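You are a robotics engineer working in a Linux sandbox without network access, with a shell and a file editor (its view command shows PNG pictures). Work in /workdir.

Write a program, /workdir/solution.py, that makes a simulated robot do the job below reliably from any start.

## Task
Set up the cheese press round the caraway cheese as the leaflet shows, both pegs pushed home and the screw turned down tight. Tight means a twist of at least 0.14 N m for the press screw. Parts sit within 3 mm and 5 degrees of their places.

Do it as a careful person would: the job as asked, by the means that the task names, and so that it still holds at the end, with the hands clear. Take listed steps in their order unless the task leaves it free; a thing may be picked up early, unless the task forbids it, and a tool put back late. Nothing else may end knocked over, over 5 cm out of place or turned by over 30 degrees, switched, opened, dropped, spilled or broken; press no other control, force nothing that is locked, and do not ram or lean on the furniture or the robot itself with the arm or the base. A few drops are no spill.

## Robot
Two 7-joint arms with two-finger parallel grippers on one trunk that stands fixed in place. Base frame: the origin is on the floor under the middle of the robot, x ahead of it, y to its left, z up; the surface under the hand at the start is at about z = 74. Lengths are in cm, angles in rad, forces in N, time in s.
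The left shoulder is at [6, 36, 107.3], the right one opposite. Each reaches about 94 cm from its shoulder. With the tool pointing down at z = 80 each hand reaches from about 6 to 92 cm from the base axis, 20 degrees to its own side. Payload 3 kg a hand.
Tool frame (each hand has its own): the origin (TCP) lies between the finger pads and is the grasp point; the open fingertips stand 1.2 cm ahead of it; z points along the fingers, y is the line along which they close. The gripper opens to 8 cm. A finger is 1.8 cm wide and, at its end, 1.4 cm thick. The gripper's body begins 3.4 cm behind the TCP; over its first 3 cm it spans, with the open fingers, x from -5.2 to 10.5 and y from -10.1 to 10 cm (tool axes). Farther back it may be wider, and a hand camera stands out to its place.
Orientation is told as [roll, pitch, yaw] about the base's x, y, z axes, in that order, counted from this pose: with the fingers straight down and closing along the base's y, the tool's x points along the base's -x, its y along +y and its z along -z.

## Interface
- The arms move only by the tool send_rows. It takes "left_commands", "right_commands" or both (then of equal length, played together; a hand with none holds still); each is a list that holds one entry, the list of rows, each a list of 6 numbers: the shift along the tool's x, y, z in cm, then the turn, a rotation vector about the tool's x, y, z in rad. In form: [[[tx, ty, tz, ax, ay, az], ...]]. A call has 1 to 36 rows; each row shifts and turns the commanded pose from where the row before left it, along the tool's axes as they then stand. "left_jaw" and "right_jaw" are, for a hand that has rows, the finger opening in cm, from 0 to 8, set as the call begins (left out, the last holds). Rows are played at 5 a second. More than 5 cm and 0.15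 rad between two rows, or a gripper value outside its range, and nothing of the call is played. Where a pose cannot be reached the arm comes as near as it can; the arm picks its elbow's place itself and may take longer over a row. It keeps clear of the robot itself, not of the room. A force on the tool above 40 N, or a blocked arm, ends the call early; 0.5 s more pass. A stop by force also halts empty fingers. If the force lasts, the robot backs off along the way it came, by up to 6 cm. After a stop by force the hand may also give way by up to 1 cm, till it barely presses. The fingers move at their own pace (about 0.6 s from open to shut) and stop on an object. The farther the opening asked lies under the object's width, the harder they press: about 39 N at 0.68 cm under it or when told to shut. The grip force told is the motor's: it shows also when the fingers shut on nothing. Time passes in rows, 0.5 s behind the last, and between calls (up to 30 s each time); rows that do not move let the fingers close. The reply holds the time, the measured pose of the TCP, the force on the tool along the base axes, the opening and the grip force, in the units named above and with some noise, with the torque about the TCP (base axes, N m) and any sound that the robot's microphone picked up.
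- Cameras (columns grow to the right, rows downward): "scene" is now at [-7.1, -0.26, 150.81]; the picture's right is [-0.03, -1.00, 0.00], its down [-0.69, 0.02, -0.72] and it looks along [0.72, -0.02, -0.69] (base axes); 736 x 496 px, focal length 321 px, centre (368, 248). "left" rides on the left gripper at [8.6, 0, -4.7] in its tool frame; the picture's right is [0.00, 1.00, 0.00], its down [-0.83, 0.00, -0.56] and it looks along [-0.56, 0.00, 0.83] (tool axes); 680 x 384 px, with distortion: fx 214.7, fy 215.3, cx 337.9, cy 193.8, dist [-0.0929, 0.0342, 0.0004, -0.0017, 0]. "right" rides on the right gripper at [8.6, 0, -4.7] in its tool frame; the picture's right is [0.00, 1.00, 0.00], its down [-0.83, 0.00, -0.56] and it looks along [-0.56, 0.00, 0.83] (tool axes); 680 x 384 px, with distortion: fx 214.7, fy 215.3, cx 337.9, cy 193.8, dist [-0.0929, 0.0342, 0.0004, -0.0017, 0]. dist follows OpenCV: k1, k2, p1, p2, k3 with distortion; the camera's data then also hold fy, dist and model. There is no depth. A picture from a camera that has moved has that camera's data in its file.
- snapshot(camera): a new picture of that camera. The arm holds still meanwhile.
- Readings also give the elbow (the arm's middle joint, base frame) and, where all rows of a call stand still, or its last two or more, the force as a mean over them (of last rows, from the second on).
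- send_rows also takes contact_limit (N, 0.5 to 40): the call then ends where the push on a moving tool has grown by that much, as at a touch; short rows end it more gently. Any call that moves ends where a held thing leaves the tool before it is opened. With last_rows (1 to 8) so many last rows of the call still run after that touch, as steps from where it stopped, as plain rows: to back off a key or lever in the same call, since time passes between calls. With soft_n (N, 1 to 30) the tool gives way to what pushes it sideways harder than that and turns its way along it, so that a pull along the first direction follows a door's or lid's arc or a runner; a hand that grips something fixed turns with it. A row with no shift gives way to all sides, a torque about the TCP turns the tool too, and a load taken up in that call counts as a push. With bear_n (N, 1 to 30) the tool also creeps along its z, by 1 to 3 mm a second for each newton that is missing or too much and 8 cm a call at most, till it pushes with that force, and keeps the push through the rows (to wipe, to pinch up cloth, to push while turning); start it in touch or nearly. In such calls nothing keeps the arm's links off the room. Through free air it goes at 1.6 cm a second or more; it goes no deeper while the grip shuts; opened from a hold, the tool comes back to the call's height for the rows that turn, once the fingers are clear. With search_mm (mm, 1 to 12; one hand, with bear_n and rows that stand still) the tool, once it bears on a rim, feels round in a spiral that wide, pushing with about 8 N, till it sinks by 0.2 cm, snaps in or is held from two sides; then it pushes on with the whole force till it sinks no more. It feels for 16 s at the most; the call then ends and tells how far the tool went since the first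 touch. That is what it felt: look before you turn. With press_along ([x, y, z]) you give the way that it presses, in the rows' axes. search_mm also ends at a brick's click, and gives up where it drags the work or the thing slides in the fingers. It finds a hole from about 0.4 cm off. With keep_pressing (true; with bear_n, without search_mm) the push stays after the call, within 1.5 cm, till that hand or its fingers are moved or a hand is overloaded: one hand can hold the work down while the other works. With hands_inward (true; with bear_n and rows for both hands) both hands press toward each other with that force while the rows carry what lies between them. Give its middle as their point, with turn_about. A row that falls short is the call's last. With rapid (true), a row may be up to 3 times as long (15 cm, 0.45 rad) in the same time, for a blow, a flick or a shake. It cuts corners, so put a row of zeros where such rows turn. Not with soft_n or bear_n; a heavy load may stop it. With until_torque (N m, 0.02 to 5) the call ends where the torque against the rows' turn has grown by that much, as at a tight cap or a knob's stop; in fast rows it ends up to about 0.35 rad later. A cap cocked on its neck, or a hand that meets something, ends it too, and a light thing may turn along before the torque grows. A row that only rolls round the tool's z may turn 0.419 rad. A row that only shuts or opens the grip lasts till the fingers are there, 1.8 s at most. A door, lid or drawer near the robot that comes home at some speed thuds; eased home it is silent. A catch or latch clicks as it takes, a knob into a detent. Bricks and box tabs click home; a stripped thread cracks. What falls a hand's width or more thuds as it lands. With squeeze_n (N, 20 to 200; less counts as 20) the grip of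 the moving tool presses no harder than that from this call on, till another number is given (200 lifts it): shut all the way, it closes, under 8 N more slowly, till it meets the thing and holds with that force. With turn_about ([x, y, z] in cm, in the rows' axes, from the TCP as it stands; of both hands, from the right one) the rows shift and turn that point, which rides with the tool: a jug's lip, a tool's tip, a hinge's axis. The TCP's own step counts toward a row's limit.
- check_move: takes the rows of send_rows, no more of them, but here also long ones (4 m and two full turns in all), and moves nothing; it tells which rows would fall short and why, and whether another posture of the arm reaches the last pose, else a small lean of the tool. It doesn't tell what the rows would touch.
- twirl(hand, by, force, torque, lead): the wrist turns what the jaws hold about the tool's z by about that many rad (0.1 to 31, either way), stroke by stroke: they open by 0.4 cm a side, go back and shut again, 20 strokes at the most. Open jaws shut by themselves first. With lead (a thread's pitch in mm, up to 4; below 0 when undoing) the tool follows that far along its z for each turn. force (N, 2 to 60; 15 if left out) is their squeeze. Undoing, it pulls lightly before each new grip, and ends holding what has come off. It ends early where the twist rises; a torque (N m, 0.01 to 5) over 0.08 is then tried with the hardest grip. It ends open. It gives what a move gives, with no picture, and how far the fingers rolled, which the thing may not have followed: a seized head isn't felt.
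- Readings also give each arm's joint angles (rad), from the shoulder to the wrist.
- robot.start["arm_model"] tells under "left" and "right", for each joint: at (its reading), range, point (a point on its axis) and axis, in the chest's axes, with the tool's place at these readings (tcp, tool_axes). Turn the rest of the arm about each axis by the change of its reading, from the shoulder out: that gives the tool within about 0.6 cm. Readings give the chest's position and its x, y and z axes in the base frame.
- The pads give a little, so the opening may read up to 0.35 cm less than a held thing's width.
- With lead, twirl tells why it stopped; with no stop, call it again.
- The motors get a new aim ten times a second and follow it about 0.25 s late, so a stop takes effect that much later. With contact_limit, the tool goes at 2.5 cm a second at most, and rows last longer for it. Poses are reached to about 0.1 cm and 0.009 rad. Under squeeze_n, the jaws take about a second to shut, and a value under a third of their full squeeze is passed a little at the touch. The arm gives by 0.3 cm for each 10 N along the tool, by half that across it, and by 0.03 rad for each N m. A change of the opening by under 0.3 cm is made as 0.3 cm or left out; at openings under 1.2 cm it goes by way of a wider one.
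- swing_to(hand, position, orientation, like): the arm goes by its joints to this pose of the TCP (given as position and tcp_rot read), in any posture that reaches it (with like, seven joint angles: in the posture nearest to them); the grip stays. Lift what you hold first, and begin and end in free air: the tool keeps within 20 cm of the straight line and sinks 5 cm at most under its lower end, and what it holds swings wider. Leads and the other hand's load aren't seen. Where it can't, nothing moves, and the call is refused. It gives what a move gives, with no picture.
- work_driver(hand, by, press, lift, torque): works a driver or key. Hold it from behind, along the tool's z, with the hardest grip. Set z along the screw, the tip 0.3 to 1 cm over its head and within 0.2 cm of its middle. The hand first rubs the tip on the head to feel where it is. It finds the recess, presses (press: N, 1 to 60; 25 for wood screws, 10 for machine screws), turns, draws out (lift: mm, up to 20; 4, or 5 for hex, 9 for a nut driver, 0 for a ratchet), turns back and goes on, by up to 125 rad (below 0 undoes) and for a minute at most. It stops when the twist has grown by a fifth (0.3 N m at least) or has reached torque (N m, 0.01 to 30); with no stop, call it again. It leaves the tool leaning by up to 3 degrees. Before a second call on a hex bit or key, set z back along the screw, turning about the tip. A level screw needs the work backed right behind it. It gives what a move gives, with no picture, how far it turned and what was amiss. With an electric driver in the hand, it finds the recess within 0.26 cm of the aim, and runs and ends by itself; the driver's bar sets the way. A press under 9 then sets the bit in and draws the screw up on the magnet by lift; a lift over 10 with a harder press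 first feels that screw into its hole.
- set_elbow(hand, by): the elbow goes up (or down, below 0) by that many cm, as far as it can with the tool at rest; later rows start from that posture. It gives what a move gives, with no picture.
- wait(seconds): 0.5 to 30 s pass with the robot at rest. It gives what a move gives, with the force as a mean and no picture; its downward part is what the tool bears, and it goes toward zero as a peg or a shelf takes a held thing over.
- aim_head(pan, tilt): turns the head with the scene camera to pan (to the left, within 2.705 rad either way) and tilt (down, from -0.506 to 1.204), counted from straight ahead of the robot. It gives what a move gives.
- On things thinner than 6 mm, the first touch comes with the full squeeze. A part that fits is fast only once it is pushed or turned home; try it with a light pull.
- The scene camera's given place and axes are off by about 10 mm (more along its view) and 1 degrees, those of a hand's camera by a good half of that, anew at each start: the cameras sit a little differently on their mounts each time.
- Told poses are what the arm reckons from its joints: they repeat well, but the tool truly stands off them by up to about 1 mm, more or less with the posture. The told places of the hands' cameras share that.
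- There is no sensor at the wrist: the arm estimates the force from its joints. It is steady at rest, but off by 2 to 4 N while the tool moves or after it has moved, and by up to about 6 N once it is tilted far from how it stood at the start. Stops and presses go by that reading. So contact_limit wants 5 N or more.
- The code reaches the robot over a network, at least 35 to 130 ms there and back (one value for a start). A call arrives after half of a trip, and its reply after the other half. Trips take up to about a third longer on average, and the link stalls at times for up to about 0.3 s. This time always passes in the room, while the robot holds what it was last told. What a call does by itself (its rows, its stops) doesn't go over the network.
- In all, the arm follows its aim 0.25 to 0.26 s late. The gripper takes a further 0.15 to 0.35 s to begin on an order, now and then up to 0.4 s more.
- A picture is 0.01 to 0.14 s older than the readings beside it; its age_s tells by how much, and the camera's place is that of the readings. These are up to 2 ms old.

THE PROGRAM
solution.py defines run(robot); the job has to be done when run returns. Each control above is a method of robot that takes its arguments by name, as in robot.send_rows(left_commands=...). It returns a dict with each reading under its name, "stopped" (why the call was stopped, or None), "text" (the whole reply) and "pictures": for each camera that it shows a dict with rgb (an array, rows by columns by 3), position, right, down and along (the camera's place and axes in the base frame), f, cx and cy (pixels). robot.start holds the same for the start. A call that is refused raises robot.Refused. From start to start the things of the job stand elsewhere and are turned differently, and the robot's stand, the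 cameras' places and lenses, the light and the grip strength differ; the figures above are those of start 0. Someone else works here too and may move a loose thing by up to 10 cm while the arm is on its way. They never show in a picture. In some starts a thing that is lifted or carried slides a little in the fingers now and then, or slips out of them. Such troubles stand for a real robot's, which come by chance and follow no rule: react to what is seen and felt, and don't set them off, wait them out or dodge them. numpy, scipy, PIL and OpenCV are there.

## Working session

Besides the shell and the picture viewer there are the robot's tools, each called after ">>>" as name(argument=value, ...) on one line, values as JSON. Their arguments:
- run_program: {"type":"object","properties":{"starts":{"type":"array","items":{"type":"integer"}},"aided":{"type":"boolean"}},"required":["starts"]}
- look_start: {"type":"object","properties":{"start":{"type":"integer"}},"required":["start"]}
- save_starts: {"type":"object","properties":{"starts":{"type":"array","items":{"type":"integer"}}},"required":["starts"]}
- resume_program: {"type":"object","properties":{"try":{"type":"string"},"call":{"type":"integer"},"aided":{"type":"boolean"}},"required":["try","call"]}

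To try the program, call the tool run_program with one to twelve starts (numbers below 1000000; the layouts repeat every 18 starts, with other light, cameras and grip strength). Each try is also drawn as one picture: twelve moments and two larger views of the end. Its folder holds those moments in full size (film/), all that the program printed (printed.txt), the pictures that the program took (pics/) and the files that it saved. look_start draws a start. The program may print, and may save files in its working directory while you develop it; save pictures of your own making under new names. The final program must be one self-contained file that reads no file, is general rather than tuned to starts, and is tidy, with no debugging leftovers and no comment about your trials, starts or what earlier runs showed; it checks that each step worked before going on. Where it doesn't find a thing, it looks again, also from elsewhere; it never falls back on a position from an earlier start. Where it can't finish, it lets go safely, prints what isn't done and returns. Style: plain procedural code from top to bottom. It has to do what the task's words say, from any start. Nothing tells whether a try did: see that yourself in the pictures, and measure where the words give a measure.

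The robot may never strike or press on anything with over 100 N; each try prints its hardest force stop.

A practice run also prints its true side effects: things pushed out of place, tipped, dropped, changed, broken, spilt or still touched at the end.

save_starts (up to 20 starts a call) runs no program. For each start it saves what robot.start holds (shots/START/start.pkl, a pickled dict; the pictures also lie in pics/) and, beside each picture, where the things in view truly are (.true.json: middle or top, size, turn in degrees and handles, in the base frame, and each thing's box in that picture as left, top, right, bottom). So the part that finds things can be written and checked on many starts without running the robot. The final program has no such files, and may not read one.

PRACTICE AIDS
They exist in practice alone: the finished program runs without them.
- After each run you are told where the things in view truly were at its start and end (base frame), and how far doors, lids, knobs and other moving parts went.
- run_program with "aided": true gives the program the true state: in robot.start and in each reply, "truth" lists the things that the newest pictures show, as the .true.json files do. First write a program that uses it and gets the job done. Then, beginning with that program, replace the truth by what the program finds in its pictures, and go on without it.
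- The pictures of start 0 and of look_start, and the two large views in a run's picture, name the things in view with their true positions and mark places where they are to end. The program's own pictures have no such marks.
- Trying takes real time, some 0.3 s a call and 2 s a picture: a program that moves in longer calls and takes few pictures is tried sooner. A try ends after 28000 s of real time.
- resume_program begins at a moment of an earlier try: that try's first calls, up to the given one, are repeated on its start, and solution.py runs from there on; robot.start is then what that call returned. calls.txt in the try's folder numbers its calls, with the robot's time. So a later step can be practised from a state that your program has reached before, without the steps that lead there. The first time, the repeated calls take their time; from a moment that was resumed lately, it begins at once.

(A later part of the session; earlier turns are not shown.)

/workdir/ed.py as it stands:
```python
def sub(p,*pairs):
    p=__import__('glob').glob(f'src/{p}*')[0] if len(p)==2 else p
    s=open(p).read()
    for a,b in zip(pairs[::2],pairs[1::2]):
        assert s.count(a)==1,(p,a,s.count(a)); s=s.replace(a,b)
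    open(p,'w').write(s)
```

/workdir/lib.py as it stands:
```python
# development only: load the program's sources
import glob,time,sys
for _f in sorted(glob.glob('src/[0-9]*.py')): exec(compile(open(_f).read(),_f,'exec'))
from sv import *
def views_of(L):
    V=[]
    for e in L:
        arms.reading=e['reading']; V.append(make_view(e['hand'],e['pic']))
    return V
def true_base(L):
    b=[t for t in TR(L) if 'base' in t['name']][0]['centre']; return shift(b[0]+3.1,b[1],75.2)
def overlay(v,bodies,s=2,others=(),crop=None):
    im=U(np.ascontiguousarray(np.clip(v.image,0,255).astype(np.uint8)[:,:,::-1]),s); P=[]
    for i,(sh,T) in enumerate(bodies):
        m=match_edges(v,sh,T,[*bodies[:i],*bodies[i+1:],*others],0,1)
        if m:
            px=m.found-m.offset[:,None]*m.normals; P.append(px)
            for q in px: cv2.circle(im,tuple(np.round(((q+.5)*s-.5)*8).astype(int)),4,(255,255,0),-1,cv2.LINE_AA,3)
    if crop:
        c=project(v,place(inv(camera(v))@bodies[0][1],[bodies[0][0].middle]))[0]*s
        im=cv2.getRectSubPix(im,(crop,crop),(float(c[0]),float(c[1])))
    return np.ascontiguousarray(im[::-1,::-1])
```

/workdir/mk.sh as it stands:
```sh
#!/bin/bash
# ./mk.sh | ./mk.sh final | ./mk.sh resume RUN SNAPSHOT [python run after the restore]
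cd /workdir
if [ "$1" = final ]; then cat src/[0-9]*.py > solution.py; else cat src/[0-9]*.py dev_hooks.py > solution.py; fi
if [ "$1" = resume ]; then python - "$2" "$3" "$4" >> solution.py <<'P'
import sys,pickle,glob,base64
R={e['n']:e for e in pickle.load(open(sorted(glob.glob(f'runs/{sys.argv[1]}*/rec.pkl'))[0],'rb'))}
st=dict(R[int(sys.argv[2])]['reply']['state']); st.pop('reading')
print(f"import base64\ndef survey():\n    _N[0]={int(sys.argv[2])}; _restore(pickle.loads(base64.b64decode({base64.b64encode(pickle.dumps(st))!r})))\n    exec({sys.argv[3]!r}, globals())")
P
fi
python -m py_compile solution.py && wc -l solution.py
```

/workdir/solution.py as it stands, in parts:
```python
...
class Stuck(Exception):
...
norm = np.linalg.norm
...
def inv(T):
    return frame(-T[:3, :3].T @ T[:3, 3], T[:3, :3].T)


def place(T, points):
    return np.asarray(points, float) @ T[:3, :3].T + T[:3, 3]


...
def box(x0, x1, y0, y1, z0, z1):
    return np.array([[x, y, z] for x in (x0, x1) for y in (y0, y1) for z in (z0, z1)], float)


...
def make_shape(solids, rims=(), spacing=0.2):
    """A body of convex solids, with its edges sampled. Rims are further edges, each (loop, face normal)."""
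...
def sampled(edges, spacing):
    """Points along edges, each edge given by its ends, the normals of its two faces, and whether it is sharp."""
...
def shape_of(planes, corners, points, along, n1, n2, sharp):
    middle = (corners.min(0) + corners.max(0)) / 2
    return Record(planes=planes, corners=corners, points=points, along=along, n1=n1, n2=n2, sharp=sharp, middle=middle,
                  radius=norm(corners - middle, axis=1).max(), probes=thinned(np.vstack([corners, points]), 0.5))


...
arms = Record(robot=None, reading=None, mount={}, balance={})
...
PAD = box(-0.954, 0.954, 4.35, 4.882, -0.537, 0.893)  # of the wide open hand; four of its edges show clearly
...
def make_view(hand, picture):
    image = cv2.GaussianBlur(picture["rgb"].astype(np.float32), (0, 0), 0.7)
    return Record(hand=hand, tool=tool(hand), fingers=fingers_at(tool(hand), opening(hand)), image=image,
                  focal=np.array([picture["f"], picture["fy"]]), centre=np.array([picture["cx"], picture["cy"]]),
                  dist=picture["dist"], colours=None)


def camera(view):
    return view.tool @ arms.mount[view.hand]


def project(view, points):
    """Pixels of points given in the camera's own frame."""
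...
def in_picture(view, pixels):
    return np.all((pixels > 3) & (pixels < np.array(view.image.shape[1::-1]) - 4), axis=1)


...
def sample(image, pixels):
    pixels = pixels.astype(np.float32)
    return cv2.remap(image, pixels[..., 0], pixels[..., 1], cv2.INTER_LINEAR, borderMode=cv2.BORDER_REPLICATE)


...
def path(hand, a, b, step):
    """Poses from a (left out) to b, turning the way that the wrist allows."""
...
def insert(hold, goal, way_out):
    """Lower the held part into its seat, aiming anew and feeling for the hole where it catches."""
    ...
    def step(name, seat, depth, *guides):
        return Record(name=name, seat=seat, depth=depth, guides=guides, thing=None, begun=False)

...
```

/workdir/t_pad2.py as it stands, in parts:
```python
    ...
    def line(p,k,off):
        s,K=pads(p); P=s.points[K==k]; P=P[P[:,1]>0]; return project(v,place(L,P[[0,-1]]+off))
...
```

```bash
cd /workdir && ls runs/042_start106 runs/042_start106/film | head -40
```

```text
runs/042_start106:
calls.txt
film
film.png
log.txt
pics
printed.txt
rec.pkl
solution.py

runs/042_start106/film:
00_471s.png
01_496s.png
02_552s.png
03_597s.png
04_638s.png
05_709s.png
06_748s.png
07_843s.png
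08_897s.png
09_951s.png
10_1002s.png
11_1002s.png
```

View /workdir/runs/042_start106/film/11_1002s.png

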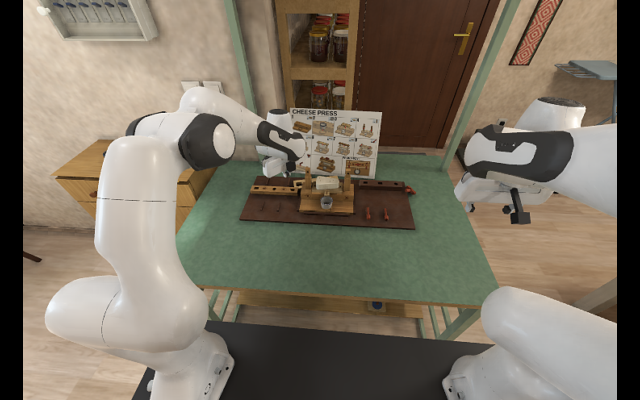

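```bash
cd /workdir && python3 - <<'E'
import pickle,numpy as np,cv2
R=[e for e in pickle.load(open('runs/042_start106/rec.pkl','rb')) if 'pic' in e][:8]
ims=[cv2.cvtColor(cv2.imdecode(e['pic']['png'],1),cv2.COLOR_RGB2BGR) for e in R if e['pic']['png'] is not None]
print([e['n'] for e in R])
ims=[i for i in ims if i.shape[1]==680][:4]
cv2.imwrite('v/sh.png',np.vstack([np.hstack(ims[:2]),np.hstack(ims[2:4])]))
E
```

```text
[]Traceback (most recent call last):
  File "<stdin>", line 6, in <module>
    return _nx.concatenate(arrs, 1, dtype=dtype, casting=casting)
           ~~~~~~~~~~~~~~~^^^^^^^^^^^^^^^^^^^^^^^^^^^^^^^^^^^^^^^
ValueError: need at least one array to concatenate
```

View /workdir/v/sh.png

```text
The path /workdir/v/sh.png does not exist. Please provide a valid path.
```

```bash
cd /workdir && ls runs/042_start106/pics | head -12; python3 - <<'E'
import pickle
R=pickle.load(open('runs/042_start106/rec.pkl','rb'))
print([(e['n'],e['control']) for e in R[:24]])
E
```

```text
272_left.json
272_left.png
280_left.json
280_left.png
282_left.json
282_left.png
284_left.json
284_left.png
287_left.json
287_left.png
289_left.json
289_left.png
[(229, 'send_rows'), (230, 'send_rows'), (231, 'send_rows'), (232, 'send_rows'), (233, 'send_rows'), (234, 'send_rows'), (235, 'snapshot'), (236, 'send_rows'), (237, 'snapshot'), (238, 'send_rows'), (239, 'snapshot'), (240, 'send_rows'), (241, 'send_rows'), (242, 'snapshot'), (243, 'send_rows'), (244, 'snapshot'), (245, 'send_rows'), (246, 'snapshot'), (247, 'send_rows'), (248, 'snapshot'), (249, 'send_rows'), (250, 'snapshot'), (251, 'send_rows'), (252, 'send_rows')]
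```

```bash
cd /workdir && python3 - <<'E'
import cv2,numpy as np,glob
f=sorted(glob.glob('runs/042_start106/pics/*_left.png'))[:4]
ims=[cv2.imread(x) for x in f]
cv2.imwrite('v/sh.png',np.vstack([np.hstack(ims[:2]),np.hstack(ims[2:4])]))
E
```

```text
(no output)
```

View /workdir/v/sh.png

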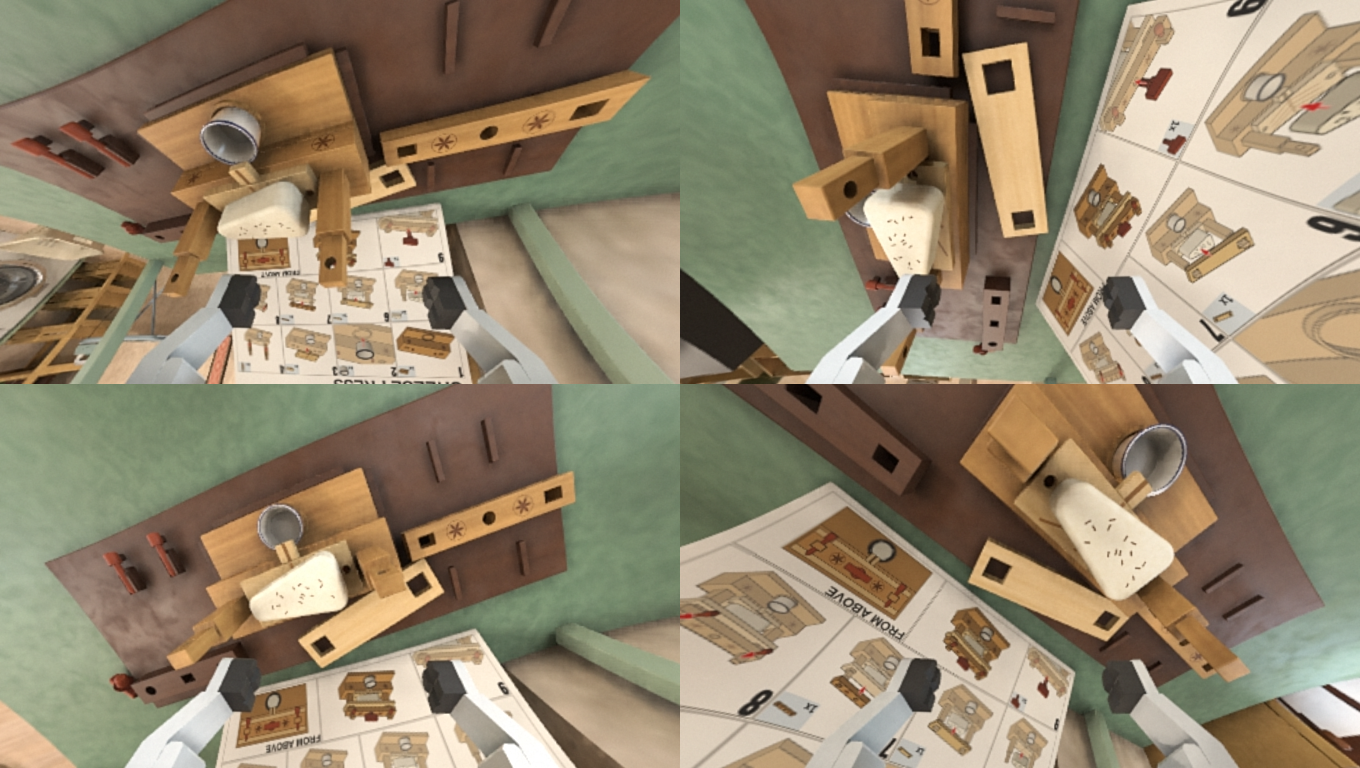

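```bash
cd /workdir && cat src/30_vision.py | head -75; python3 - <<'E'
import json,glob
for s in (0,3,7,12):
    f=glob.glob(f'shots/{s}/pics/*scene.true.json')
    if not f: continue
    t=json.load(open(f[0])); t=t if isinstance(t,list) else t.get('things',t)
    b=[x for x in t if x['name']=='cheese press base']
    if not b: continue
    b=b[0]['centre']
    print(s,[(x['name'][-10:],round(x['centre'][0]-b[0]-3.1,1),round(x['centre'][1]-b[1],1),x['centre'][2],x.get('yaw')) for x in t if x['name'] in('drain board','pressing board','press crossbar')])
E
```

```text
# ---------------------------------------------------------------- pictures and edges


def make_view(hand, picture):
    image = cv2.GaussianBlur(picture["rgb"].astype(np.float32), (0, 0), 0.7)
    return Record(hand=hand, tool=tool(hand), fingers=fingers_at(tool(hand), opening(hand)), image=image,
                  focal=np.array([picture["f"], picture["fy"]]), centre=np.array([picture["cx"], picture["cy"]]),
                  dist=picture["dist"], colours=None)


def camera(view):
    return view.tool @ arms.mount[view.hand]


def project(view, points):
    """Pixels of points given in the camera's own frame."""
    x, y = np.clip(points[:, :2] / np.maximum(points[:, 2:], 1e-3), -4, 4).T
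    k1, k2, p1, p2, k3 = view.dist
    r2 = x * x + y * y
    gain = 1 + r2 * (k1 + r2 * (k2 + r2 * k3))
    return view.centre + view.focal * np.c_[x * gain + 2 * p1 * x * y + p2 * (r2 + 2 * x * x),
                                            y * gain + p1 * (r2 + 2 * y * y) + 2 * p2 * x * y]


def in_picture(view, pixels):
    return np.all((pixels > 3) & (pixels < np.array(view.image.shape[1::-1]) - 4), axis=1)


def hidden(eye, points, bodies, slack):
    """Which points lie behind or inside one of the bodies, each a (shape, pose) shrunk by slack."""
    covered = np.zeros(len(points), bool)
    for shape, T in bodies:
        local = place(inv(T), points)
        rays = place(inv(T), eye) - local
        nearest = np.clip(((shape.middle - local) * rays).sum(1) / (rays * rays).sum(1), 0, 1)
        near = np.flatnonzero(norm(local + nearest[:, None] * rays - shape.middle, axis=1) < shape.radius - slack)
        for planes in shape.planes if len(near) else ():
            depth = local[near] @ planes[:, :3].T + planes[:, 3] + slack
            rate = rays[near] @ planes[:, :3].T + 1e-9
            enter = np.where(rate < 0, -depth / rate, 0).max(1, initial=0)
            leave = np.where(rate > 0, -depth / rate, 1).min(1, initial=1)
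            covered[near] |= enter < leave
    return covered


def in_sight(view, points, bodies):
    """Which points are in the picture with neither the fingers nor one of the bodies before them."""
    T = camera(view)
    local = place(inv(T), points)
    seen = in_picture(view, project(view, local)) & (local[:, 2] > 2)
    seen[seen] = ~(hidden(T[:3, 3], points[seen], bodies, 0.04) | hidden(T[:3, 3], points[seen], view.fingers, -0.15))
    return seen


def sample(image, pixels):
    pixels = pixels.astype(np.float32)
    return cv2.remap(image, pixels[..., 0], pixels[..., 1], cv2.INTER_LINEAR, borderMode=cv2.BORDER_REPLICATE)


def match_edges(view, shape, T, others, sweep, reach):
    """Pair the visible edge samples with edges in the picture: shifted by up to sweep pixels as a whole,
    and then by up to reach pixels each."""
    to_camera = inv(camera(view)) @ T
    sight = unit(inv(to_camera)[:3, 3] - shape.points)
    f1, f2 = (shape.n1 * sight).sum(1), (shape.n2 * sight).sum(1)
    index = np.flatnonzero(np.where(shape.sharp, np.maximum(f1, f2) > 0.3, f1 * f2 < 0))
    index = index[in_sight(view, place(T, shape.points[index]), [(shape, T), *others])]
    if len(index) < 5:
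        return None
    points = shape.points[index]
    pixels = project(view, place(to_camera, points))
    along = project(view, place(to_camera, points + shape.along[index])) - pixels
    length = np.minimum(norm(along, axis=1), 4)
0 [('rain board', -8.6, 23.5, 76.6, -90.0), ('sing board', 8.5, 23.5, 76.6, -90.0), ('s crossbar', 1.0, 23.5, 76.9, -90.0)]
3 [('rain board', -8.6, 23.5, 76.6, -90.0), ('sing board', 8.5, 23.5, 76.6, -90.0), ('s crossbar', 1.0, 23.5, 76.9, -90.0)]
7 [('rain board', -8.6, 23.5, 76.6, -90.0), ('sing board', 8.5, 23.5, 76.6, -90.0), ('s crossbar', 1.0, 23.5, 76.9, -90.0)]
12 [('rain board', -8.6, 23.5, 76.6, -90.0), ('sing board', 8.5, 23.5, 76.6, -90.0), ('s crossbar', 1.0, 23.5, 76.9, -90.0)]
```

```bash
cd /workdir && export OMP_NUM_THREADS=1 OPENBLAS_NUM_THREADS=1 && ./mk.sh final >/dev/null; cat > t_ortho.py <<'E'
import pickle,numpy as np,cv2
import solution as S
R=[e for e in pickle.load(open('runs/036_start106/rec.pkl','rb')) if 'pic' in e and e['n']>185]
out=[]
xs,ys=np.meshgrid(np.arange(-15,15,0.05),np.arange(10,37,0.05),indexing='ij')
for e in R:
    st=e['state']; h=e['args']['camera']
    if h=='scene': continue
    S.arms.reading=st['reading']; S.arms.mount=st['mount']
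    p=dict(e['pic']); p['rgb']=cv2.imdecode(p['png'],1)
    v=S.make_view(h,p)
    P=S.place(st['bench'],np.c_[xs.ravel(),ys.ravel(),np.full(xs.size,0.8)])
    L=S.place(S.inv(S.camera(v)),P); px=S.project(v,L)
    ok=(S.in_picture(v,px)&(L[:,2]>2)).mean()
    out.append((ok-0.004*np.linalg.norm(L,axis=1).mean(),e['n'],S.sample(v.image,px.reshape(*xs.shape,2))))
out.sort(key=lambda o:-o[0]); print([(round(o[0],2),o[1]) for o in out[:6]])
ims=[]
for o in out[:6:2]:
    im=np.clip(o[2][...,::-1]*1.6,0,255).astype(np.uint8).copy()
    for x in range(-14,15,2): cv2.line(im,(0,(x+15)*20),(12,(x+15)*20),(255,255,0)); cv2.putText(im,str(x),(14,(x+15)*20+4),0,0.4,(255,255,0))
    for y in range(12,37,2): cv2.line(im,((y-10)*20,0),((y-10)*20,12),(255,255,0)); cv2.putText(im,str(y),((y-10)*20-8,24),0,0.4,(255,255,0))
    ims.append(im)
cv2.imwrite('v/or.png',np.hstack(ims))
E
python3 t_ortho.py
```

```text
[]Traceback (most recent call last):
  File "/workdir/t_ortho.py", line 23, in <module>
    cv2.imwrite('v/or.png',np.hstack(ims))
                           ~~~~~~~~~^^^^^
    return _nx.concatenate(arrs, 1, dtype=dtype, casting=casting)
           ~~~~~~~~~~~~~~~^^^^^^^^^^^^^^^^^^^^^^^^^^^^^^^^^^^^^^^
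ValueError: need at least one array to concatenate
```

View /workdir/v/or.png

```text
The path /workdir/v/or.png does not exist. Please provide a valid path.
```

```bash
cd /workdir && export OMP_NUM_THREADS=1 OPENBLAS_NUM_THREADS=1 && sed -i "s/if 'pic' in e and/if 'pic' in e['reply'] and/; s/st=e\['state'\]/st=e['reply']['state']/; s/dict(e\['pic'\])/dict(e['reply']['pic'])/" t_ortho.py && python3 t_ortho.py
```

```text
[(np.float64(0.86), 391), (np.float64(0.82), 413), (np.float64(0.82), 258), (np.float64(0.82), 194), (np.float64(0.82), 300), (np.float64(0.82), 389)]
```

View /workdir/v/or.png

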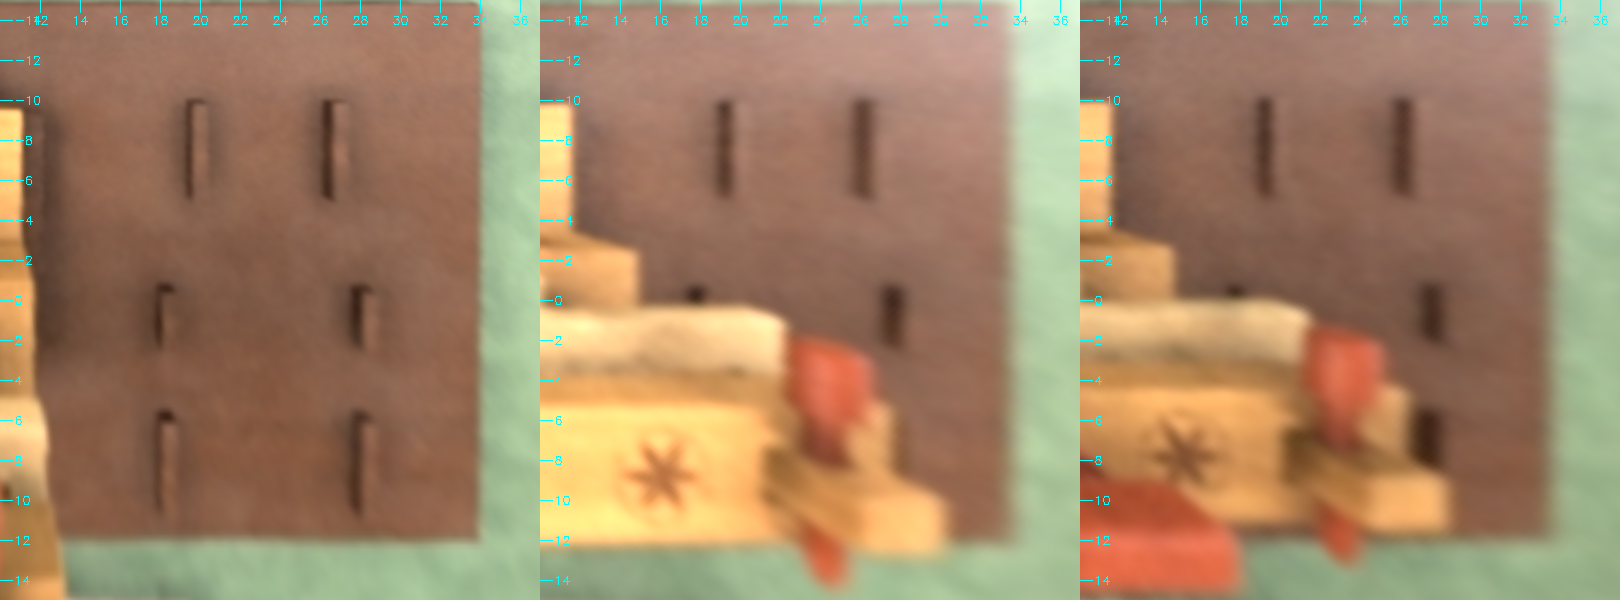

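```bash
cd /workdir && export OMP_NUM_THREADS=1 OPENBLAS_NUM_THREADS=1 && cat t_plan.py | head -40; grep -n "FIXTURES" src/*.py; time python3 t_plan.py 0 5 11 17 > v/plan_before.txt 2>&1; tail -12 v/plan_before.txt | cut -c1-400
```

```text
exec(open('lib.py').read())
C=pickle.load(open('v/cal.pkl','rb'))
PG=turn(Y,-np.pi/2)
ST=[('cup',shift(-6.72,0,1.6),.5),('drain board',shift(0,0,5.2),.8),('post',shift(0,8,2.7),2.5),('post',shift(0,-8,2.7),2.5),('cheese',shift(0,0,6.4),.5),('pressing board',shift(0,0,9.8),5.7),('crossbar',shift(0,0,11.8),3.7),('peg',shift(2.6,8,14.07)@PG,4.4),('peg',shift(2.6,-8,14.07)@PG,4.4),('screw',shift(0,0,12.2)@turn(Z,np.pi/2),1.4)]
for s in map(int,sys.argv[1:]):
    B,_=C[s]; B=frame(B[:3,3]); world.bench=B; world.things=[Record(name=k,kind=KINDS[k],pose=T,failed=[]) for k,T in [('base',B)]+pickle.load(open(f'v/res{s}.pkl','rb'))]
    done=[]; o=[]; t0=time.time()
    for k,G,d in ST:
        G=B@G; th=min([t for t in world.things if t.name==k and id(t) not in done],key=lambda t:norm(t.pose[:3,3]-G[:3,3])); done.append(id(th))
        p=plan_carry(th,LIFT,G,G[:3,2]*(d+.8))
        route=[p]
        while p and not p.final and len(route)<4: th.pose=p.goal; p=plan_carry(th,LIFT,G,G[:3,2]*(d+.8)); route.append(p)
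        if p is None: o.append(k+' NONE')
        else:
            tl=lambda T:np.degrees(np.arccos(-T[2,2]))
            o.append(k[:4]+' '+'>'.join(f"{c.hand[0]}{c.cost:.1f}w{c.grip.width:.0f}t{tl(c.goal@c.grip.pose):.0f}"+(f"y{np.degrees(heading(c.goal[:3,0]))%180:.0f}" if k=="screw" else "") for c in route))
        th.pose=G
    print(s,B[:2,3].round().astype(int),'|'.join(o),f'{time.time()-t0:.0f}s',flush=True)
src/20_models.py:46:FIXTURES = make_shape([box(6, 10, -32.5, -14, 0, 2.6), box(-10.8, 4.6, -12, 12, 0, 0.7),
src/35_search.py:44:    return [body for body in bodies if body[0] is not FIXTURES]
src/45_plan.py:15:    return [(shape, world.bench) for shape in (BOARD, FIXTURES, TABLE)] + known
src/50_look.py:78:            T = fit_pose(BASE, T, views, [(FIXTURES, T)], (2, 2, 0.5, 0.0005, 0.0005, 0.2),
src/50_look.py:80:            found.append(Record(pose=T, mount=arms.mount, support=support(kind, T, views, [(FIXTURES, T)])))
src/60_handle.py:74:    press, others = joined([body(part) for part in press_parts(thing)]), [(FIXTURES, world.bench), (thing.kind.shape, T)]
/workdir/t_plan.py:15: RuntimeWarning: invalid value encountered in arccos
  tl=lambda T:np.degrees(np.arccos(-T[2,2]))
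0 [65  1] cup r0.7w5t0|drai l1.0w6t0|post r1.2w2t20|post r1.1w2t10|chee r2.1w4t20|pres l0.9w6t0|cros l0.7w4t0|peg r1.3w1tnan|peg r1.2w1t0|scre r6.6w5t60y30 28s
5 [75 11] cup r1.0w5t10|drai l0.9w6t0|post l2.2w2t30|post r1.4w2t20|chee r0.8w5t0>l2.4w4t20|pres l1.1w6t0|cros l0.7w4t0|peg l1.3w1t0|peg r1.5w1t15|scre r2.6w1t47y30>r3.9w5t50y90 41s
11 [65 11] cup r0.8w5t0|drai l0.9w6t0|post l1.2w2t20|post r1.2w2t10|chee r2.8w5t10|pres l0.7w6t0|cros l0.6w4t0|peg l1.2w1t0|peg r1.2w1tnan|scre r1.2w1t3y30>r4.9w5t50y90 33s
17 [65 11] cup r0.8w5t0|drai l0.9w6t0|post l1.2w2t20|post r1.2w2t10|chee r2.8w5t10|pres l0.7w6t0|cros l0.6w4t0|peg l1.3w1t0|peg r1.3w1t0|scre r1.0w1t10y90 17s
real	2m5.790s
user	2m4.244s
sys	0m0.559s
```

```bash
cd /workdir && export OMP_NUM_THREADS=1 OPENBLAS_NUM_THREADS=1 && python3 - <<'E'
from ed import sub
sub('20', '''# The work board, its rack, battens and cradles, and the table, in the frame of the base that is held on it.''',
 '''# The work board, its rack, battens, cradles and rests, and the table, in the frame of the base that is held on it.''',
'''FIXTURES = make_shape([box(6, 10, -32.5, -14, 0, 2.6), box(-10.8, 4.6, -12, 12, 0, 0.7),
''', '''RESTS = [box(x0, x1, y - 0.4, y + 0.4, 0, 0.8)
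         for x0, x1, pair in ((-10, -5, (20, 27)), (-0.5, 2.5, (18.5, 28.5)), (6, 11, (18.5, 28.5))) for y in pair]
FIXTURES = make_shape([box(6, 10, -32.5, -14, 0, 2.6), box(-10.8, 4.6, -12, 12, 0, 0.7), *RESTS,
''',
'''PADS = shape_of([], PAD, *sampled([(side * (0.88 * PAD[i] + 0.12 * PAD[j]), side * (0.12 * PAD[i] + 0.88 * PAD[j]), X, X, True)
                                   for i, j in ((6, 7), (2, 6), (5, 7), (0, 2)) for side in ((1, 1, 1), (1, -1, 1))], 0.08))
''', '''PAD_EDGES = [side * ([[0.88, 0.12], [0.12, 0.88]] @ PAD[ends])
             for ends in ([6, 7], [2, 6], [5, 7], [0, 2]) for side in ((1, 1, 1), (1, -1, 1))]
PADS = shape_of([], PAD, *sampled([(a, b, X, X, True) for a, b in PAD_EDGES], 0.08))
''')
sub('70', '''    errors = np.array([place(inv(base) @ guide.thing.pose, point) - place(guide.seat, point) for guide, point in step.guides])
''', '''    errors = np.array([place(inv(base) @ guide.thing.pose, point) - place(guide.seat, point)
                       for guide, point in step.guides])
''')
E
cp solution.py v/sol_before.py; ./mk.sh final; python3 - <<'E'
import sys; sys.path.insert(0,'v')
import solution as A, sol_before as B, numpy as np
print(np.abs(A.PADS.points-B.PADS.points).max(), np.abs(A.PADS.along-B.PADS.along).max(), len(A.FIXTURES.probes), len(B.FIXTURES.probes))
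E
(python3 t_plan.py 0 5 > v/plan_a1.txt 2>&1 &  python3 t_plan.py 11 17 > v/plan_a2.txt 2>&1; wait); cat v/plan_a?.txt | grep '^[0-9]' | cut -c1-400; cat drop.sh; cat runs/042_start106/solution.py | tail -12
```

```text
1597 solution.py
0.0 0.0 684 500
0 [65  1] cup r0.7w5t0|drai l1.0w6t0|post r1.2w2t20|post r1.1w2t10|chee r2.1w4t20|pres l0.9w6t0|cros l0.7w4t0|peg r1.3w1tnan|peg r1.2w1t0|scre r6.6w5t60y30 29s
5 [75 11] cup r1.0w5t10|drai l1.0w6t0|post l2.2w2t30|post r1.4w2t20|chee r0.8w5t0>l2.4w4t20|pres l1.1w6t0|cros l0.7w4t0|peg l1.3w1t0|peg r1.5w1t15|scre r2.6w1t47y30>r3.9w5t50y90 45s
11 [65 11] cup r0.8w5t0|drai l0.9w6t0|post l1.2w2t20|post r1.2w2t10|chee r2.8w5t10|pres l0.7w6t0|cros l0.6w4t0|peg l1.2w1t0|peg r1.2w1tnan|scre r1.2w1t3y30>r4.9w5t50y90 38s
17 [65 11] cup r0.8w5t0|drai l0.9w6t0|post l1.2w2t20|post r1.2w2t10|chee r2.8w5t10|pres l0.7w6t0|cros l0.6w4t0|peg l1.3w1t0|peg r1.3w1t0|scre r1.0w1t10y90 23s
#!/bin/bash
# ./drop.sh RUN SNAPSHOT STEP FRACTION : open the fingers part of the way to the seat, then let the program go on
./mk.sh resume $1 $2 "
h=world.hold; s=world.steps[$3]; a=tool(h.hand); T=seat_of(s); b=frame((s.depth+1.5)*T[:3,2])@likest(h.thing.kind,T,h.thing.pose)@inv(h.pose)
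z=max(b[2,3],a[2,3])+${5:-0}; a2=shift(z=z-a[2,3])@a; P=path(h.hand,a2,shift(z=z-b[2,3])@b,1.0)
go(h.hand,a2,P[int($4*(len(P)-1))]); set_jaws(h.hand,min(8,h.width+2)); recover(); s.thing.sure=False; print(TRUE(s.name))
try: complete(s)
except Stuck as e: print(e)
print(TRUE('cup','drain','post','caraway','pressing','crossbar','peg','screw','base')); raise SystemExit"
    t0 = _time.time()
    try: _run(robot)
    except BaseException: dbg(_tb.format_exc()); raise
    finally:
        dbg('end', round(_time.time() - t0), 's real'); pickle.dump(_REC, open('rec.pkl', 'wb'))
_wrap('wind', lambda r, b, s, h: dbg(' wind', h, len(r), _r(np.median(r)) if r else None, _r(s.angle_left)))
_wrap('leave_handle', None, lambda s, h, spin: s.angle_left < 0.7 and dbg(' leave', _r(s.angle_left - spin + spin_of(h, tool(h)), 3)))
_wrap('shove', lambda r, b, t: dbg('PLAN shove', r, _r((t.pose - b)[:3, 3], 1)), lambda t: t.pose)
import base64
def survey():
    _N[0]=228; _restore(pickle.loads(base64.b64decode(b'gASVAxIAAAAAAAB9lCiMBW1vdW50lH2UKIwEbGVmdJSMFm51bXB5Ll9jb3JlLm11bHRpYXJyYXmUjAxfcmVjb25zdHJ1Y3SUk5SMBW51bXB5lIwHbmRhcnJheZSTlEsAhZRDAWKUh5RSlChLAUsESwSGlGgHjAVkdHlwZZSTlIwCZjiUiYiHlFKUKEsDjAE8lE5OTkr/////Sv////9LAHSUYolDgNmfXk3GuX0/wD7lA/Bw6r+bVkh2wwXiv3sa2y9LTyJAQQ9tN7D/7z/r3eiw/NyBPw6ruE41Nhc/f8XIA2GIyr9IxsOyU9JzP8MbFeCXBeK/vqwj1zJx6j9epK5nJ+cSwAAAAAAAAAAAAAAAAAAAAAAAAAAAAAAAAAAAAAAAAPA/lHSUYowFcmlnaHSUaAZoCUsAhZRoC4eUUpQoSwFLBEsEhpRoE4lDgAUSPt637YM/PAn9z/pZ6r991I6U9ibiv9yw8SUy9yBAM1XkOpP/7z/t6HtXFNZ5P+sNawJkYIA/I4kPwrlLrj8pallQtaFov/AAdQ9cJ+K/CEVO9iFa6j+URV7fPbUOwAAAAAAAAAAAAAAAAAAAAAAAAAAAAAAAAAAAAAAAAPA/lHSUYnWMB2JhbGFuY2WUfZQoaANoBmgJSwCFlGgLh5RSlChLAUsDhZRoE4lDGPY7kA1eB/A/6ePvLSwH8D8KZXjX/mbwP5R0lGJoGGgGaAlLAIWUaAuHlFKUKEsBSwOFlGgTiUMYT3hyAfwe7z+OjnYbGTbvP4QJs+XR4O8/lHSUYnWMBWJlbmNolGgGaAlLAIWUaAuHlFKUKEsBSwRLBIaUaBOJQ4AYERTL///vP8LWEAspjzy/JRp8kR1QFr8IIx+gt39RQDjesQUljzw/RKb9zP//7z+/94q02xrnviWdeOtVIRhAL2Bi6W9QFj+J76Ck8QbnPn/KBf7//+8/mm36vgHKUkAAAAAAAAAAAAAAAAAAAAAAAAAAAAAAAAAAAAAAAADwP5R0lGKMBnRoaW5nc5RdlCgojARiYXNllGgGaAlLAIWUaAuHlFKUKEsBSwRLBIaUaBOJQ4CSiVV16//vP9+oBegmIHK/n5NnAoziFr+2o4SPcYFRQAFtlKomIHI/AFRad+v/7z+cow9K0eDlvsfxTWS2LxhAPedfb5blFj/CuXhvXBHlPtXM7P3//+8/87Ls8C7IUkAAAAAAAAAAAAAAAAAAAAAAAAAAAAAAAAAAAAAAAADwP5R0lGKJTnSUKIwHbGVhZmxldJRoBmgJSwCFlGgLh5RSlChLAUsESwSGlGgTiUOADaF7Tyzy7z/RlrXALrytP3rNt+PLMPO+S1zRzcFyVUAfFeTKLrytv9TYHE4s8u8/DeTZz3cSE7/SCTs+0ds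QQGGaFMCPdO0+iyJDco5REz9oPH3+///vP3qahAsJs1JAAAAAAAAAAAAAAAAAAAAAAAAAAAAAAAAAAAAAAAAA8D+UdJRiaASMBnNjYWxhcpSTlGgQjAJiMZSJiIeUUpQoSwOMAXyUTk5OSv////9K/////0sAdJRiQwEBlIaUUpROdJQojA5wcmVzc2luZyBib2FyZJRoBmgJSwCFlGgLh5RSlChLAUsESwSGlGgQjAJmOJSJiIeUUpQoSwNoFE5OTkr/////Sv////9LAHSUYolDgNPqmdwsxOu/T0lD+rbP37+yVxAlGep5P9weqZcG8kZAM+6LYvbP3z8daQDmScTrv3JO/g6tJVA/6FqnYCy+/r83F0Pz0Hp0P2XU7/VKYnA/LD44AtX/7z9gcfRde3RSQAAAAAAAAAAAAAAAAAAAAAAAAAAAAAAAAAAAAAAAAPA/lHSUYolOdJQojAhjcm9zc2JhcpRoBmgJSwCFlGgLh5RSlChLAUsESwSGlGgTiUOAqWt3JPv/779wzPfNv3xgPwS2/LMh/0i/yJrhSre8UUCC8M5YXn5gv/8vfqz6/++/o1ax4/OXUD8nqwV5JYc9QDrqcjYE7ki/Ad1sgmKeUD8RIXJQ/v/vPwGo/f0kAFNAAAAAAAAAAAAAAAAAAAAAAAAAAAAAAAAAAAAAAAAA8D+UdJRiaE5OdJQojAtkcmFpbiBib2FyZJRoBmgJSwCFlGgLh5RSlChLAUsESwSGlGgTiUOA7MSgcJL/7z8xUuo3wsSEvwbKwvJ/AVU/Y4IFJvKDUUD+HqiMnsSEP9IuGB+U/+8/mse906X/Kz8xtFbCXmkYQCiz0RlPClW/a4Qa0AVLKr9HQoE6/v/vPyUFj/91FlRAAAAAAAAAAAAAAAAAAAAAAAAAAAAAAAAAAAAAAAAA8D+UdJRiaE5OdJQojAZjaGVlc2WUaAZoCUsAhZRoC4eUUpQoSwFLBEsEhpRoE4lDgPH67kEt/+8/9Jfk7nNHbz+zYJZe1vWLP7J4Xk9xgFFAkl8VYtQecL+ibvGDov/vP5bs/MfMk4E/JWH2mMoqGEANi7tBVuSLvzZqG7yEr4G/uS0BTO/+7z+BTDqoj2dUQAAAAAAAAAAAAAAAAAAAAAAAAAAAAAAAAAAAAAAAAPA/lHSUYmhOTnSUKIwEcG9zdJRoBmgJSwCFlGgLh5RSlChLAUsESwSGlGgTiUOAeBqHSLf/7z/RnPowEXmAvwQBxQRnqmG/NmCO4GqFUUBjgZXHAXKAP17b9k6U/+8/mkFOgIhSeb/WLbem2d/+v24quCB0EmI/Sq9RriZAeT/Bsf8L0//vPy+Zoj22dVNAAAAAAAAAAAAAAAAAAAAAAAAAAAAAAAAAAAAAAAAA8D+UdJRiaE5OdJQoaHRoBmgJSwCFlGgLh5RSlChLAUsESwSGlGgTiUOAxsjnwb7/7z+TMyki0f15v7Z0Qob8MHO/x8B+3Z18UUDFa7jJq/t5P303O5fV/+8/asPozBGXPb9SI4gEEkosQBiuVy7kM3M/imwV5y6kOz9mpFDE6P/vPycylMMreVNAAAAAAAAAAAAAAAAAAAAAAAAAAAAAAAAAAAAAAAAA8D+UdJRiaE5OdJQojANjdXCUaAZoCUsAhZRoC4eUUpQoSwFLBEsEhpRoE4lDgHF/KRHU/+8//LVshDGDer9epWATt+T3Pg7kzjgbtk9Aa6AqjTeDej8Qe2mX0v/vP1gxoODpb1O/a+hNmmQ0GEBico8XjK7vvkeDn49tcFM/9qQOhv7/7z+H1LMW9TNTQAAAAAAAAAAAAAAAAAAAAAAAAAAAAAAAAAAAAAAAAPA/lHSUYmhOTnSUKIwFc2NyZXeUaAZoCUsAhZRoC4eUUpQoSwFLBEsEhpRoE4lDgNJSQv1D3ek/1mK5X/ryxD8WeKXElRniP4rsJAhYoVJA3G3nzEdF4j8DIlKq2fjcv3IklLSo6uW/ma9d3hrZO8DKu61dNW3CP3QuMAFzDOw/cwwfHMJl3b+5ZFWyhE9TQAAAAAAAAAAAAAAAAAAAAAAAAAAAAAAAAAAAAAAAAPA/lHSUYmhOTnSUKIwDcGVnlGgGaAlLAIWUaAuHlFKUKEsBSwRLBIaUaBOJQ4AwUs1YS52AP5D0DXhhKZa/qPHixs/9779qwhRumcRPQFDov3jB++8/6FzBPUG1n7+ARWfnq/uBP4w9Had9+SXAML7aPufkn7/smaHtJvrvv/gJyAuX5JU/fvBTtPErU0AAAAAAAAAAAAAAAAAAAAAAAAAAAAAAAAAAAAAAAADwP5R0lGJoTk50lChok2gGaAlLAIWUaAuHlFKUKEsBSwRLBIaUaBOJQ4AgWUs4CH2NPzB/s1i535Y/VInnQhv9779gl3sTAMR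PQMwyyWEPXuy/6WoBwM6d3T8AfaNn6eNjv3T/z+aK7zHA1biysz2a3T9r6Q8MyFvsP7C0ITetGZs/rmQEEYcyU0AAAAAAAAAAAAAAAAAAAAAAAAAAAAAAAAAAAAAAAADwP5R0lGJoTk50lGWMBXN0ZXBzlF2UKEsIiGgGaAlLAIWUaAuHlFKUKEsBSwRLBIaUaBOJQ4AAAAAAAADwPwAAAAAAAAAAAAAAAAAAAADsUbgehesawAAAAAAAAAAAAAAAAAAA8D8AAAAAAAAAAAAAAAAAAAAAAAAAAAAAAAAAAAAAAAAAAAAAAAAAAPA/7FG4HoXr+T8AAAAAAAAAAAAAAAAAAAAAAAAAAAAAAAAAAAAAAADwP5R0lGKHlEsEiGgGaAlLAIWUaAuHlFKUKEsBSwRLBIaUaBOJQ4AAAAAAAADwPwAAAAAAAAAAAAAAAAAAAAAAAAAAAAAAAAAAAAAAAAAAAAAAAAAA8D8AAAAAAAAAAAAAAAAAAAAAAAAAAAAAAAAAAAAAAAAAAAAAAAAAAPA/zczMzMzMFEAAAAAAAAAAAAAAAAAAAAAAAAAAAAAAAAAAAAAAAADwP5R0lGKHlEsHiGgGaAlLAIWUaAuHlFKUKEsBSwRLBIaUaBOJQ4AAAAAAAADwPwAAAAAAAAAAAAAAAAAAAAAAAAAAAAAAAAAAAAAAAAAAAAAAAAAA8D8AAAAAAAAAAAAAAAAAACBAAAAAAAAAAAAAAAAAAAAAAAAAAAAAAPA/mpmZmZmZBUAAAAAAAAAAAAAAAAAAAAAAAAAAAAAAAAAAAAAAAADwP5R0lGKHlEsGiGgGaAlLAIWUaAuHlFKUKEsBSwRLBIaUaBOJQ4AAAAAAAADwPwAAAAAAAAAAAAAAAAAAAAAAAAAAAAAAAAAAAAAAAAAAAAAAAAAA8D8AAAAAAAAAAAAAAAAAACDAAAAAAAAAAAAAAAAAAAAAAAAAAAAAAPA/mpmZmZmZBUAAAAAAAAAAAAAAAAAAAAAAAAAAAAAAAAAAAAAAAADwP5R0lGKHlEsFiGgGaAlLAIWUaAuHlFKUKEsBSwRLBIaUaBOJQ4AAAAAAAADwPwAAAAAAAAAAAAAAAAAAAAAAAAAAAAAAAAAAAAAAAAAAAAAAAAAA8D8AAAAAAAAAAAAAAAAAAAAAAAAAAAAAAAAAAAAAAAAAAAAAAAAAAPA/mpmZmZmZGUAAAAAAAAAAAAAAAAAAAAAAAAAAAAAAAAAAAAAAAADwP5R0lGKHlEsCiWgGaAlLAIWUaAuHlFKUKEsBSwRLBIaUaBOJQ4AAAAAAAADwPwAAAAAAAAAAAAAAAAAAAAAAAAAAAAAAAAAAAAAAAAAAAAAAAAAA8D8AAAAAAAAAAAAAAAAAAAAAAAAAAAAAAAAAAAAAAAAAAAAAAAAAAPA/mpmZmZmZI0AAAAAAAAAAAAAAAAAAAAAAAAAAAAAAAAAAAAAAAADwP5R0lGKHlE6JaAZoCUsAhZRoC4eUUpQoSwFLBEsEhpRoE4lDgAAAAAAAAPA/AAAAAAAAAAAAAAAAAAAAAAAAAAAAAAAAAAAAAAAAAAAAAAAAAADwPwAAAAAAAAAAAAAAAAAAAAAAAAAAAAAAAAAAAAAAAAAAAAAAAAAA8D+amZmZmZknQAAAAAAAAAAAAAAAAAAAAAAAAAAAAAAAAAAAAAAAAPA/lHSUYoeUToloBmgJSwCFlGgLh5RSlChLAUsESwSGlGgTiUOAAAAAAAAAsDwAAAAAAAAAAAAAAAAAAPC/16NwPQrXA0AAAAAAAAAAAAAAAAAAAPA/AAAAAAAAAAAAAAAAAAAgQAAAAAAAAPA/AAAAAAAAAAAAAAAAAACwPJqZmZmZGSxAAAAAAAAAAAAAAAAAAAAAAAAAAAAAAAAAAAAAAAAA8D+UdJRih5ROiWgGaAlLAIWUaAuHlFKUKEsBSwRLBIaUaBOJQ4AAAAAAAACwPAAAAAAAAAAAAAAAAAAA8L/2KFyPwvUEQAAAAAAAAAAAAAAAAAAA8D8AAAAAAAAAAAAAAAAAACDAAAAAAAAA8D8AAAAAAAAAAAAAAAAAALA8mpmZmZkZLEAAAAAAAAAAAAAAAAAAAAAAAAAAAAAAAAAAAAAAAADwP5R0lGKHlE6JaAZoCUsAhZRoC4eUUpQoSwFLBEsEhpRoE4lDgAAAAAAAALA8AAAAAAAA8L8AAAAAAAAAAAAAAAAAAAAAAAAAAAAA8D8AAAAAAACwPAAAAAAAAAAAAAAAAAAAAAAAAAAAAAAAAAAAAAAAAAAAAAAAAAAA8D9mZmZmZmYoQAAAAAAAAAAAAAAAAAAAAAAAAAAAAAAAAAAAAAAAAPA/lHSUYoeUZYwEaG9sZJROdS4=')))
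    exec("\ns=world.steps[5]; s.thing.sure=True\ns.thing.pose=world.bench@shift(8.55,5.65,0.04)@turn(Z,np.radians(14))\ntry: complete(s)\nexcept Stuck as e: print(e)\nprint(TRUE('cup','drain','post','caraway','pressing','crossbar','base')); raise SystemExit", globals())
```

```bash
cd /workdir
./mk.sh resume 040_start106 228 "
s=world.steps[5]; s.thing.sure=True
s.thing.pose=world.bench@shift(8.55,5.65,0.04)@turn(Z,np.radians(14))
try: complete(s)
except Stuck as e: print(e)
print(TRUE('cup','drain','post','caraway','pressing','crossbar','base')); raise SystemExit"
```

```text
1677 solution.py
```

>>> resume_program(try="040_start106", call=228, aided=true)

```text
start 106: the program ran to its end; ended at 983 s after 175 calls; force stops 0; side effects: none; picture: runs/043_start106/film.png
truly, at the start (base frame, cm): whey cup middle [70.0, -23.0, 76.7], turned -90.0 degrees; drain board middle [61.4, 29.5, 76.6], turned -90.0 degrees; press post middle [78.0, -10.5, 81.7], turned -90.0 degrees; press post middle [78.0, -17.0, 81.7], turned -90.0 degrees; caraway cheese middle [70.0, -13.0, 76.9], turned -90.0 degrees; pressing board middle [78.5, 29.5, 76.6], turned -90.0 degrees; press crossbar middle [71.0, 29.5, 76.9], turned -90.0 degrees; press peg middle [60.5, -11.0, 76.8], turned -90.0 degrees; press peg middle [60.5, -18.0, 76.8], turned -90.0 degrees; press screw middle [76.0, -29.7, 76.1], turned 35.0 degrees; cheese press base middle [66.9, 6.0, 78.2], turned -90.0 degrees; dark work board middle [69.0, 6.0, 75.9], turned -90.0 degrees
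truly, at the end (base frame, cm): whey cup middle [63.4, 6.0, 78.3], turned -142.0 degrees; drain board middle [69.0, 6.1, 81.0], turned -90.0 degrees; press post middle [70.0, 14.0, 84.3], turned -90.0 degrees; press post middle [70.0, -2.1, 84.3], turned -90.0 degrees; caraway cheese middle [70.0, 6.0, 83.3], turned -90.0 degrees; pressing board middle [78.6, 11.7, 75.8], turned -76.0 degrees; press crossbar middle [71.0, 29.5, 76.9], turned -90.0 degrees; press peg middle [60.5, -10.9, 76.8], turned -91.0 degrees; press peg middle [60.5, -17.9, 76.8], turned -91.0 degrees; press screw middle [76.0, -29.7, 76.1], turned 35.0 degrees; cheese press base middle [66.9, 6.0, 78.2], turned -90.0 degrees; dark work board middle [69.0, 6.0, 75.9], turned -90.0 degrees; cheese press leaflet middle [95.8, 5.0, 87.3], turned -93.0 degrees
truly, parts that move: work kitchen light switch turns from 0 (shut) to 14 (open) degrees: 14 at the start, 14 to 14 on the way, 14 at the end; hall light switch turns from 0 (shut) to 14 (open) degrees: 14 at the start, 14 to 14 on the way, 14 at the end
pressing board: there is no way to grip the pressing board
pressing board: there is no way to grip the pressing board
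pressing board: there is no way to grip the pressing board
pressing board: there is no way to grip the pressing board
pressing board: there is no way to grip the pressing board
pressing board: there is no way to grip the pressing board
pressing board: there is no way to grip the pressing board
pressing board: there is no way to grip the pressing board
pressing board: there is no way to grip the pressing board
pressing board: there is no way to grip the pressing board
the pressing board could not be fitted
cup[-6.6,0.0,3.1]-142/0 boar[-1.0,0.1,5.8]-90/0 post[0.0,-8.1,9.1]-90/0 post[0.0,8.0,9.1]-90/0 chee[0.0,0.0,8.1]-90/0 boar[8.6,5.7,0.6]-76/0 cros[1.0,23.5,1.7]-90/0 base[-3.1,0.0,3.0]-90/0
```

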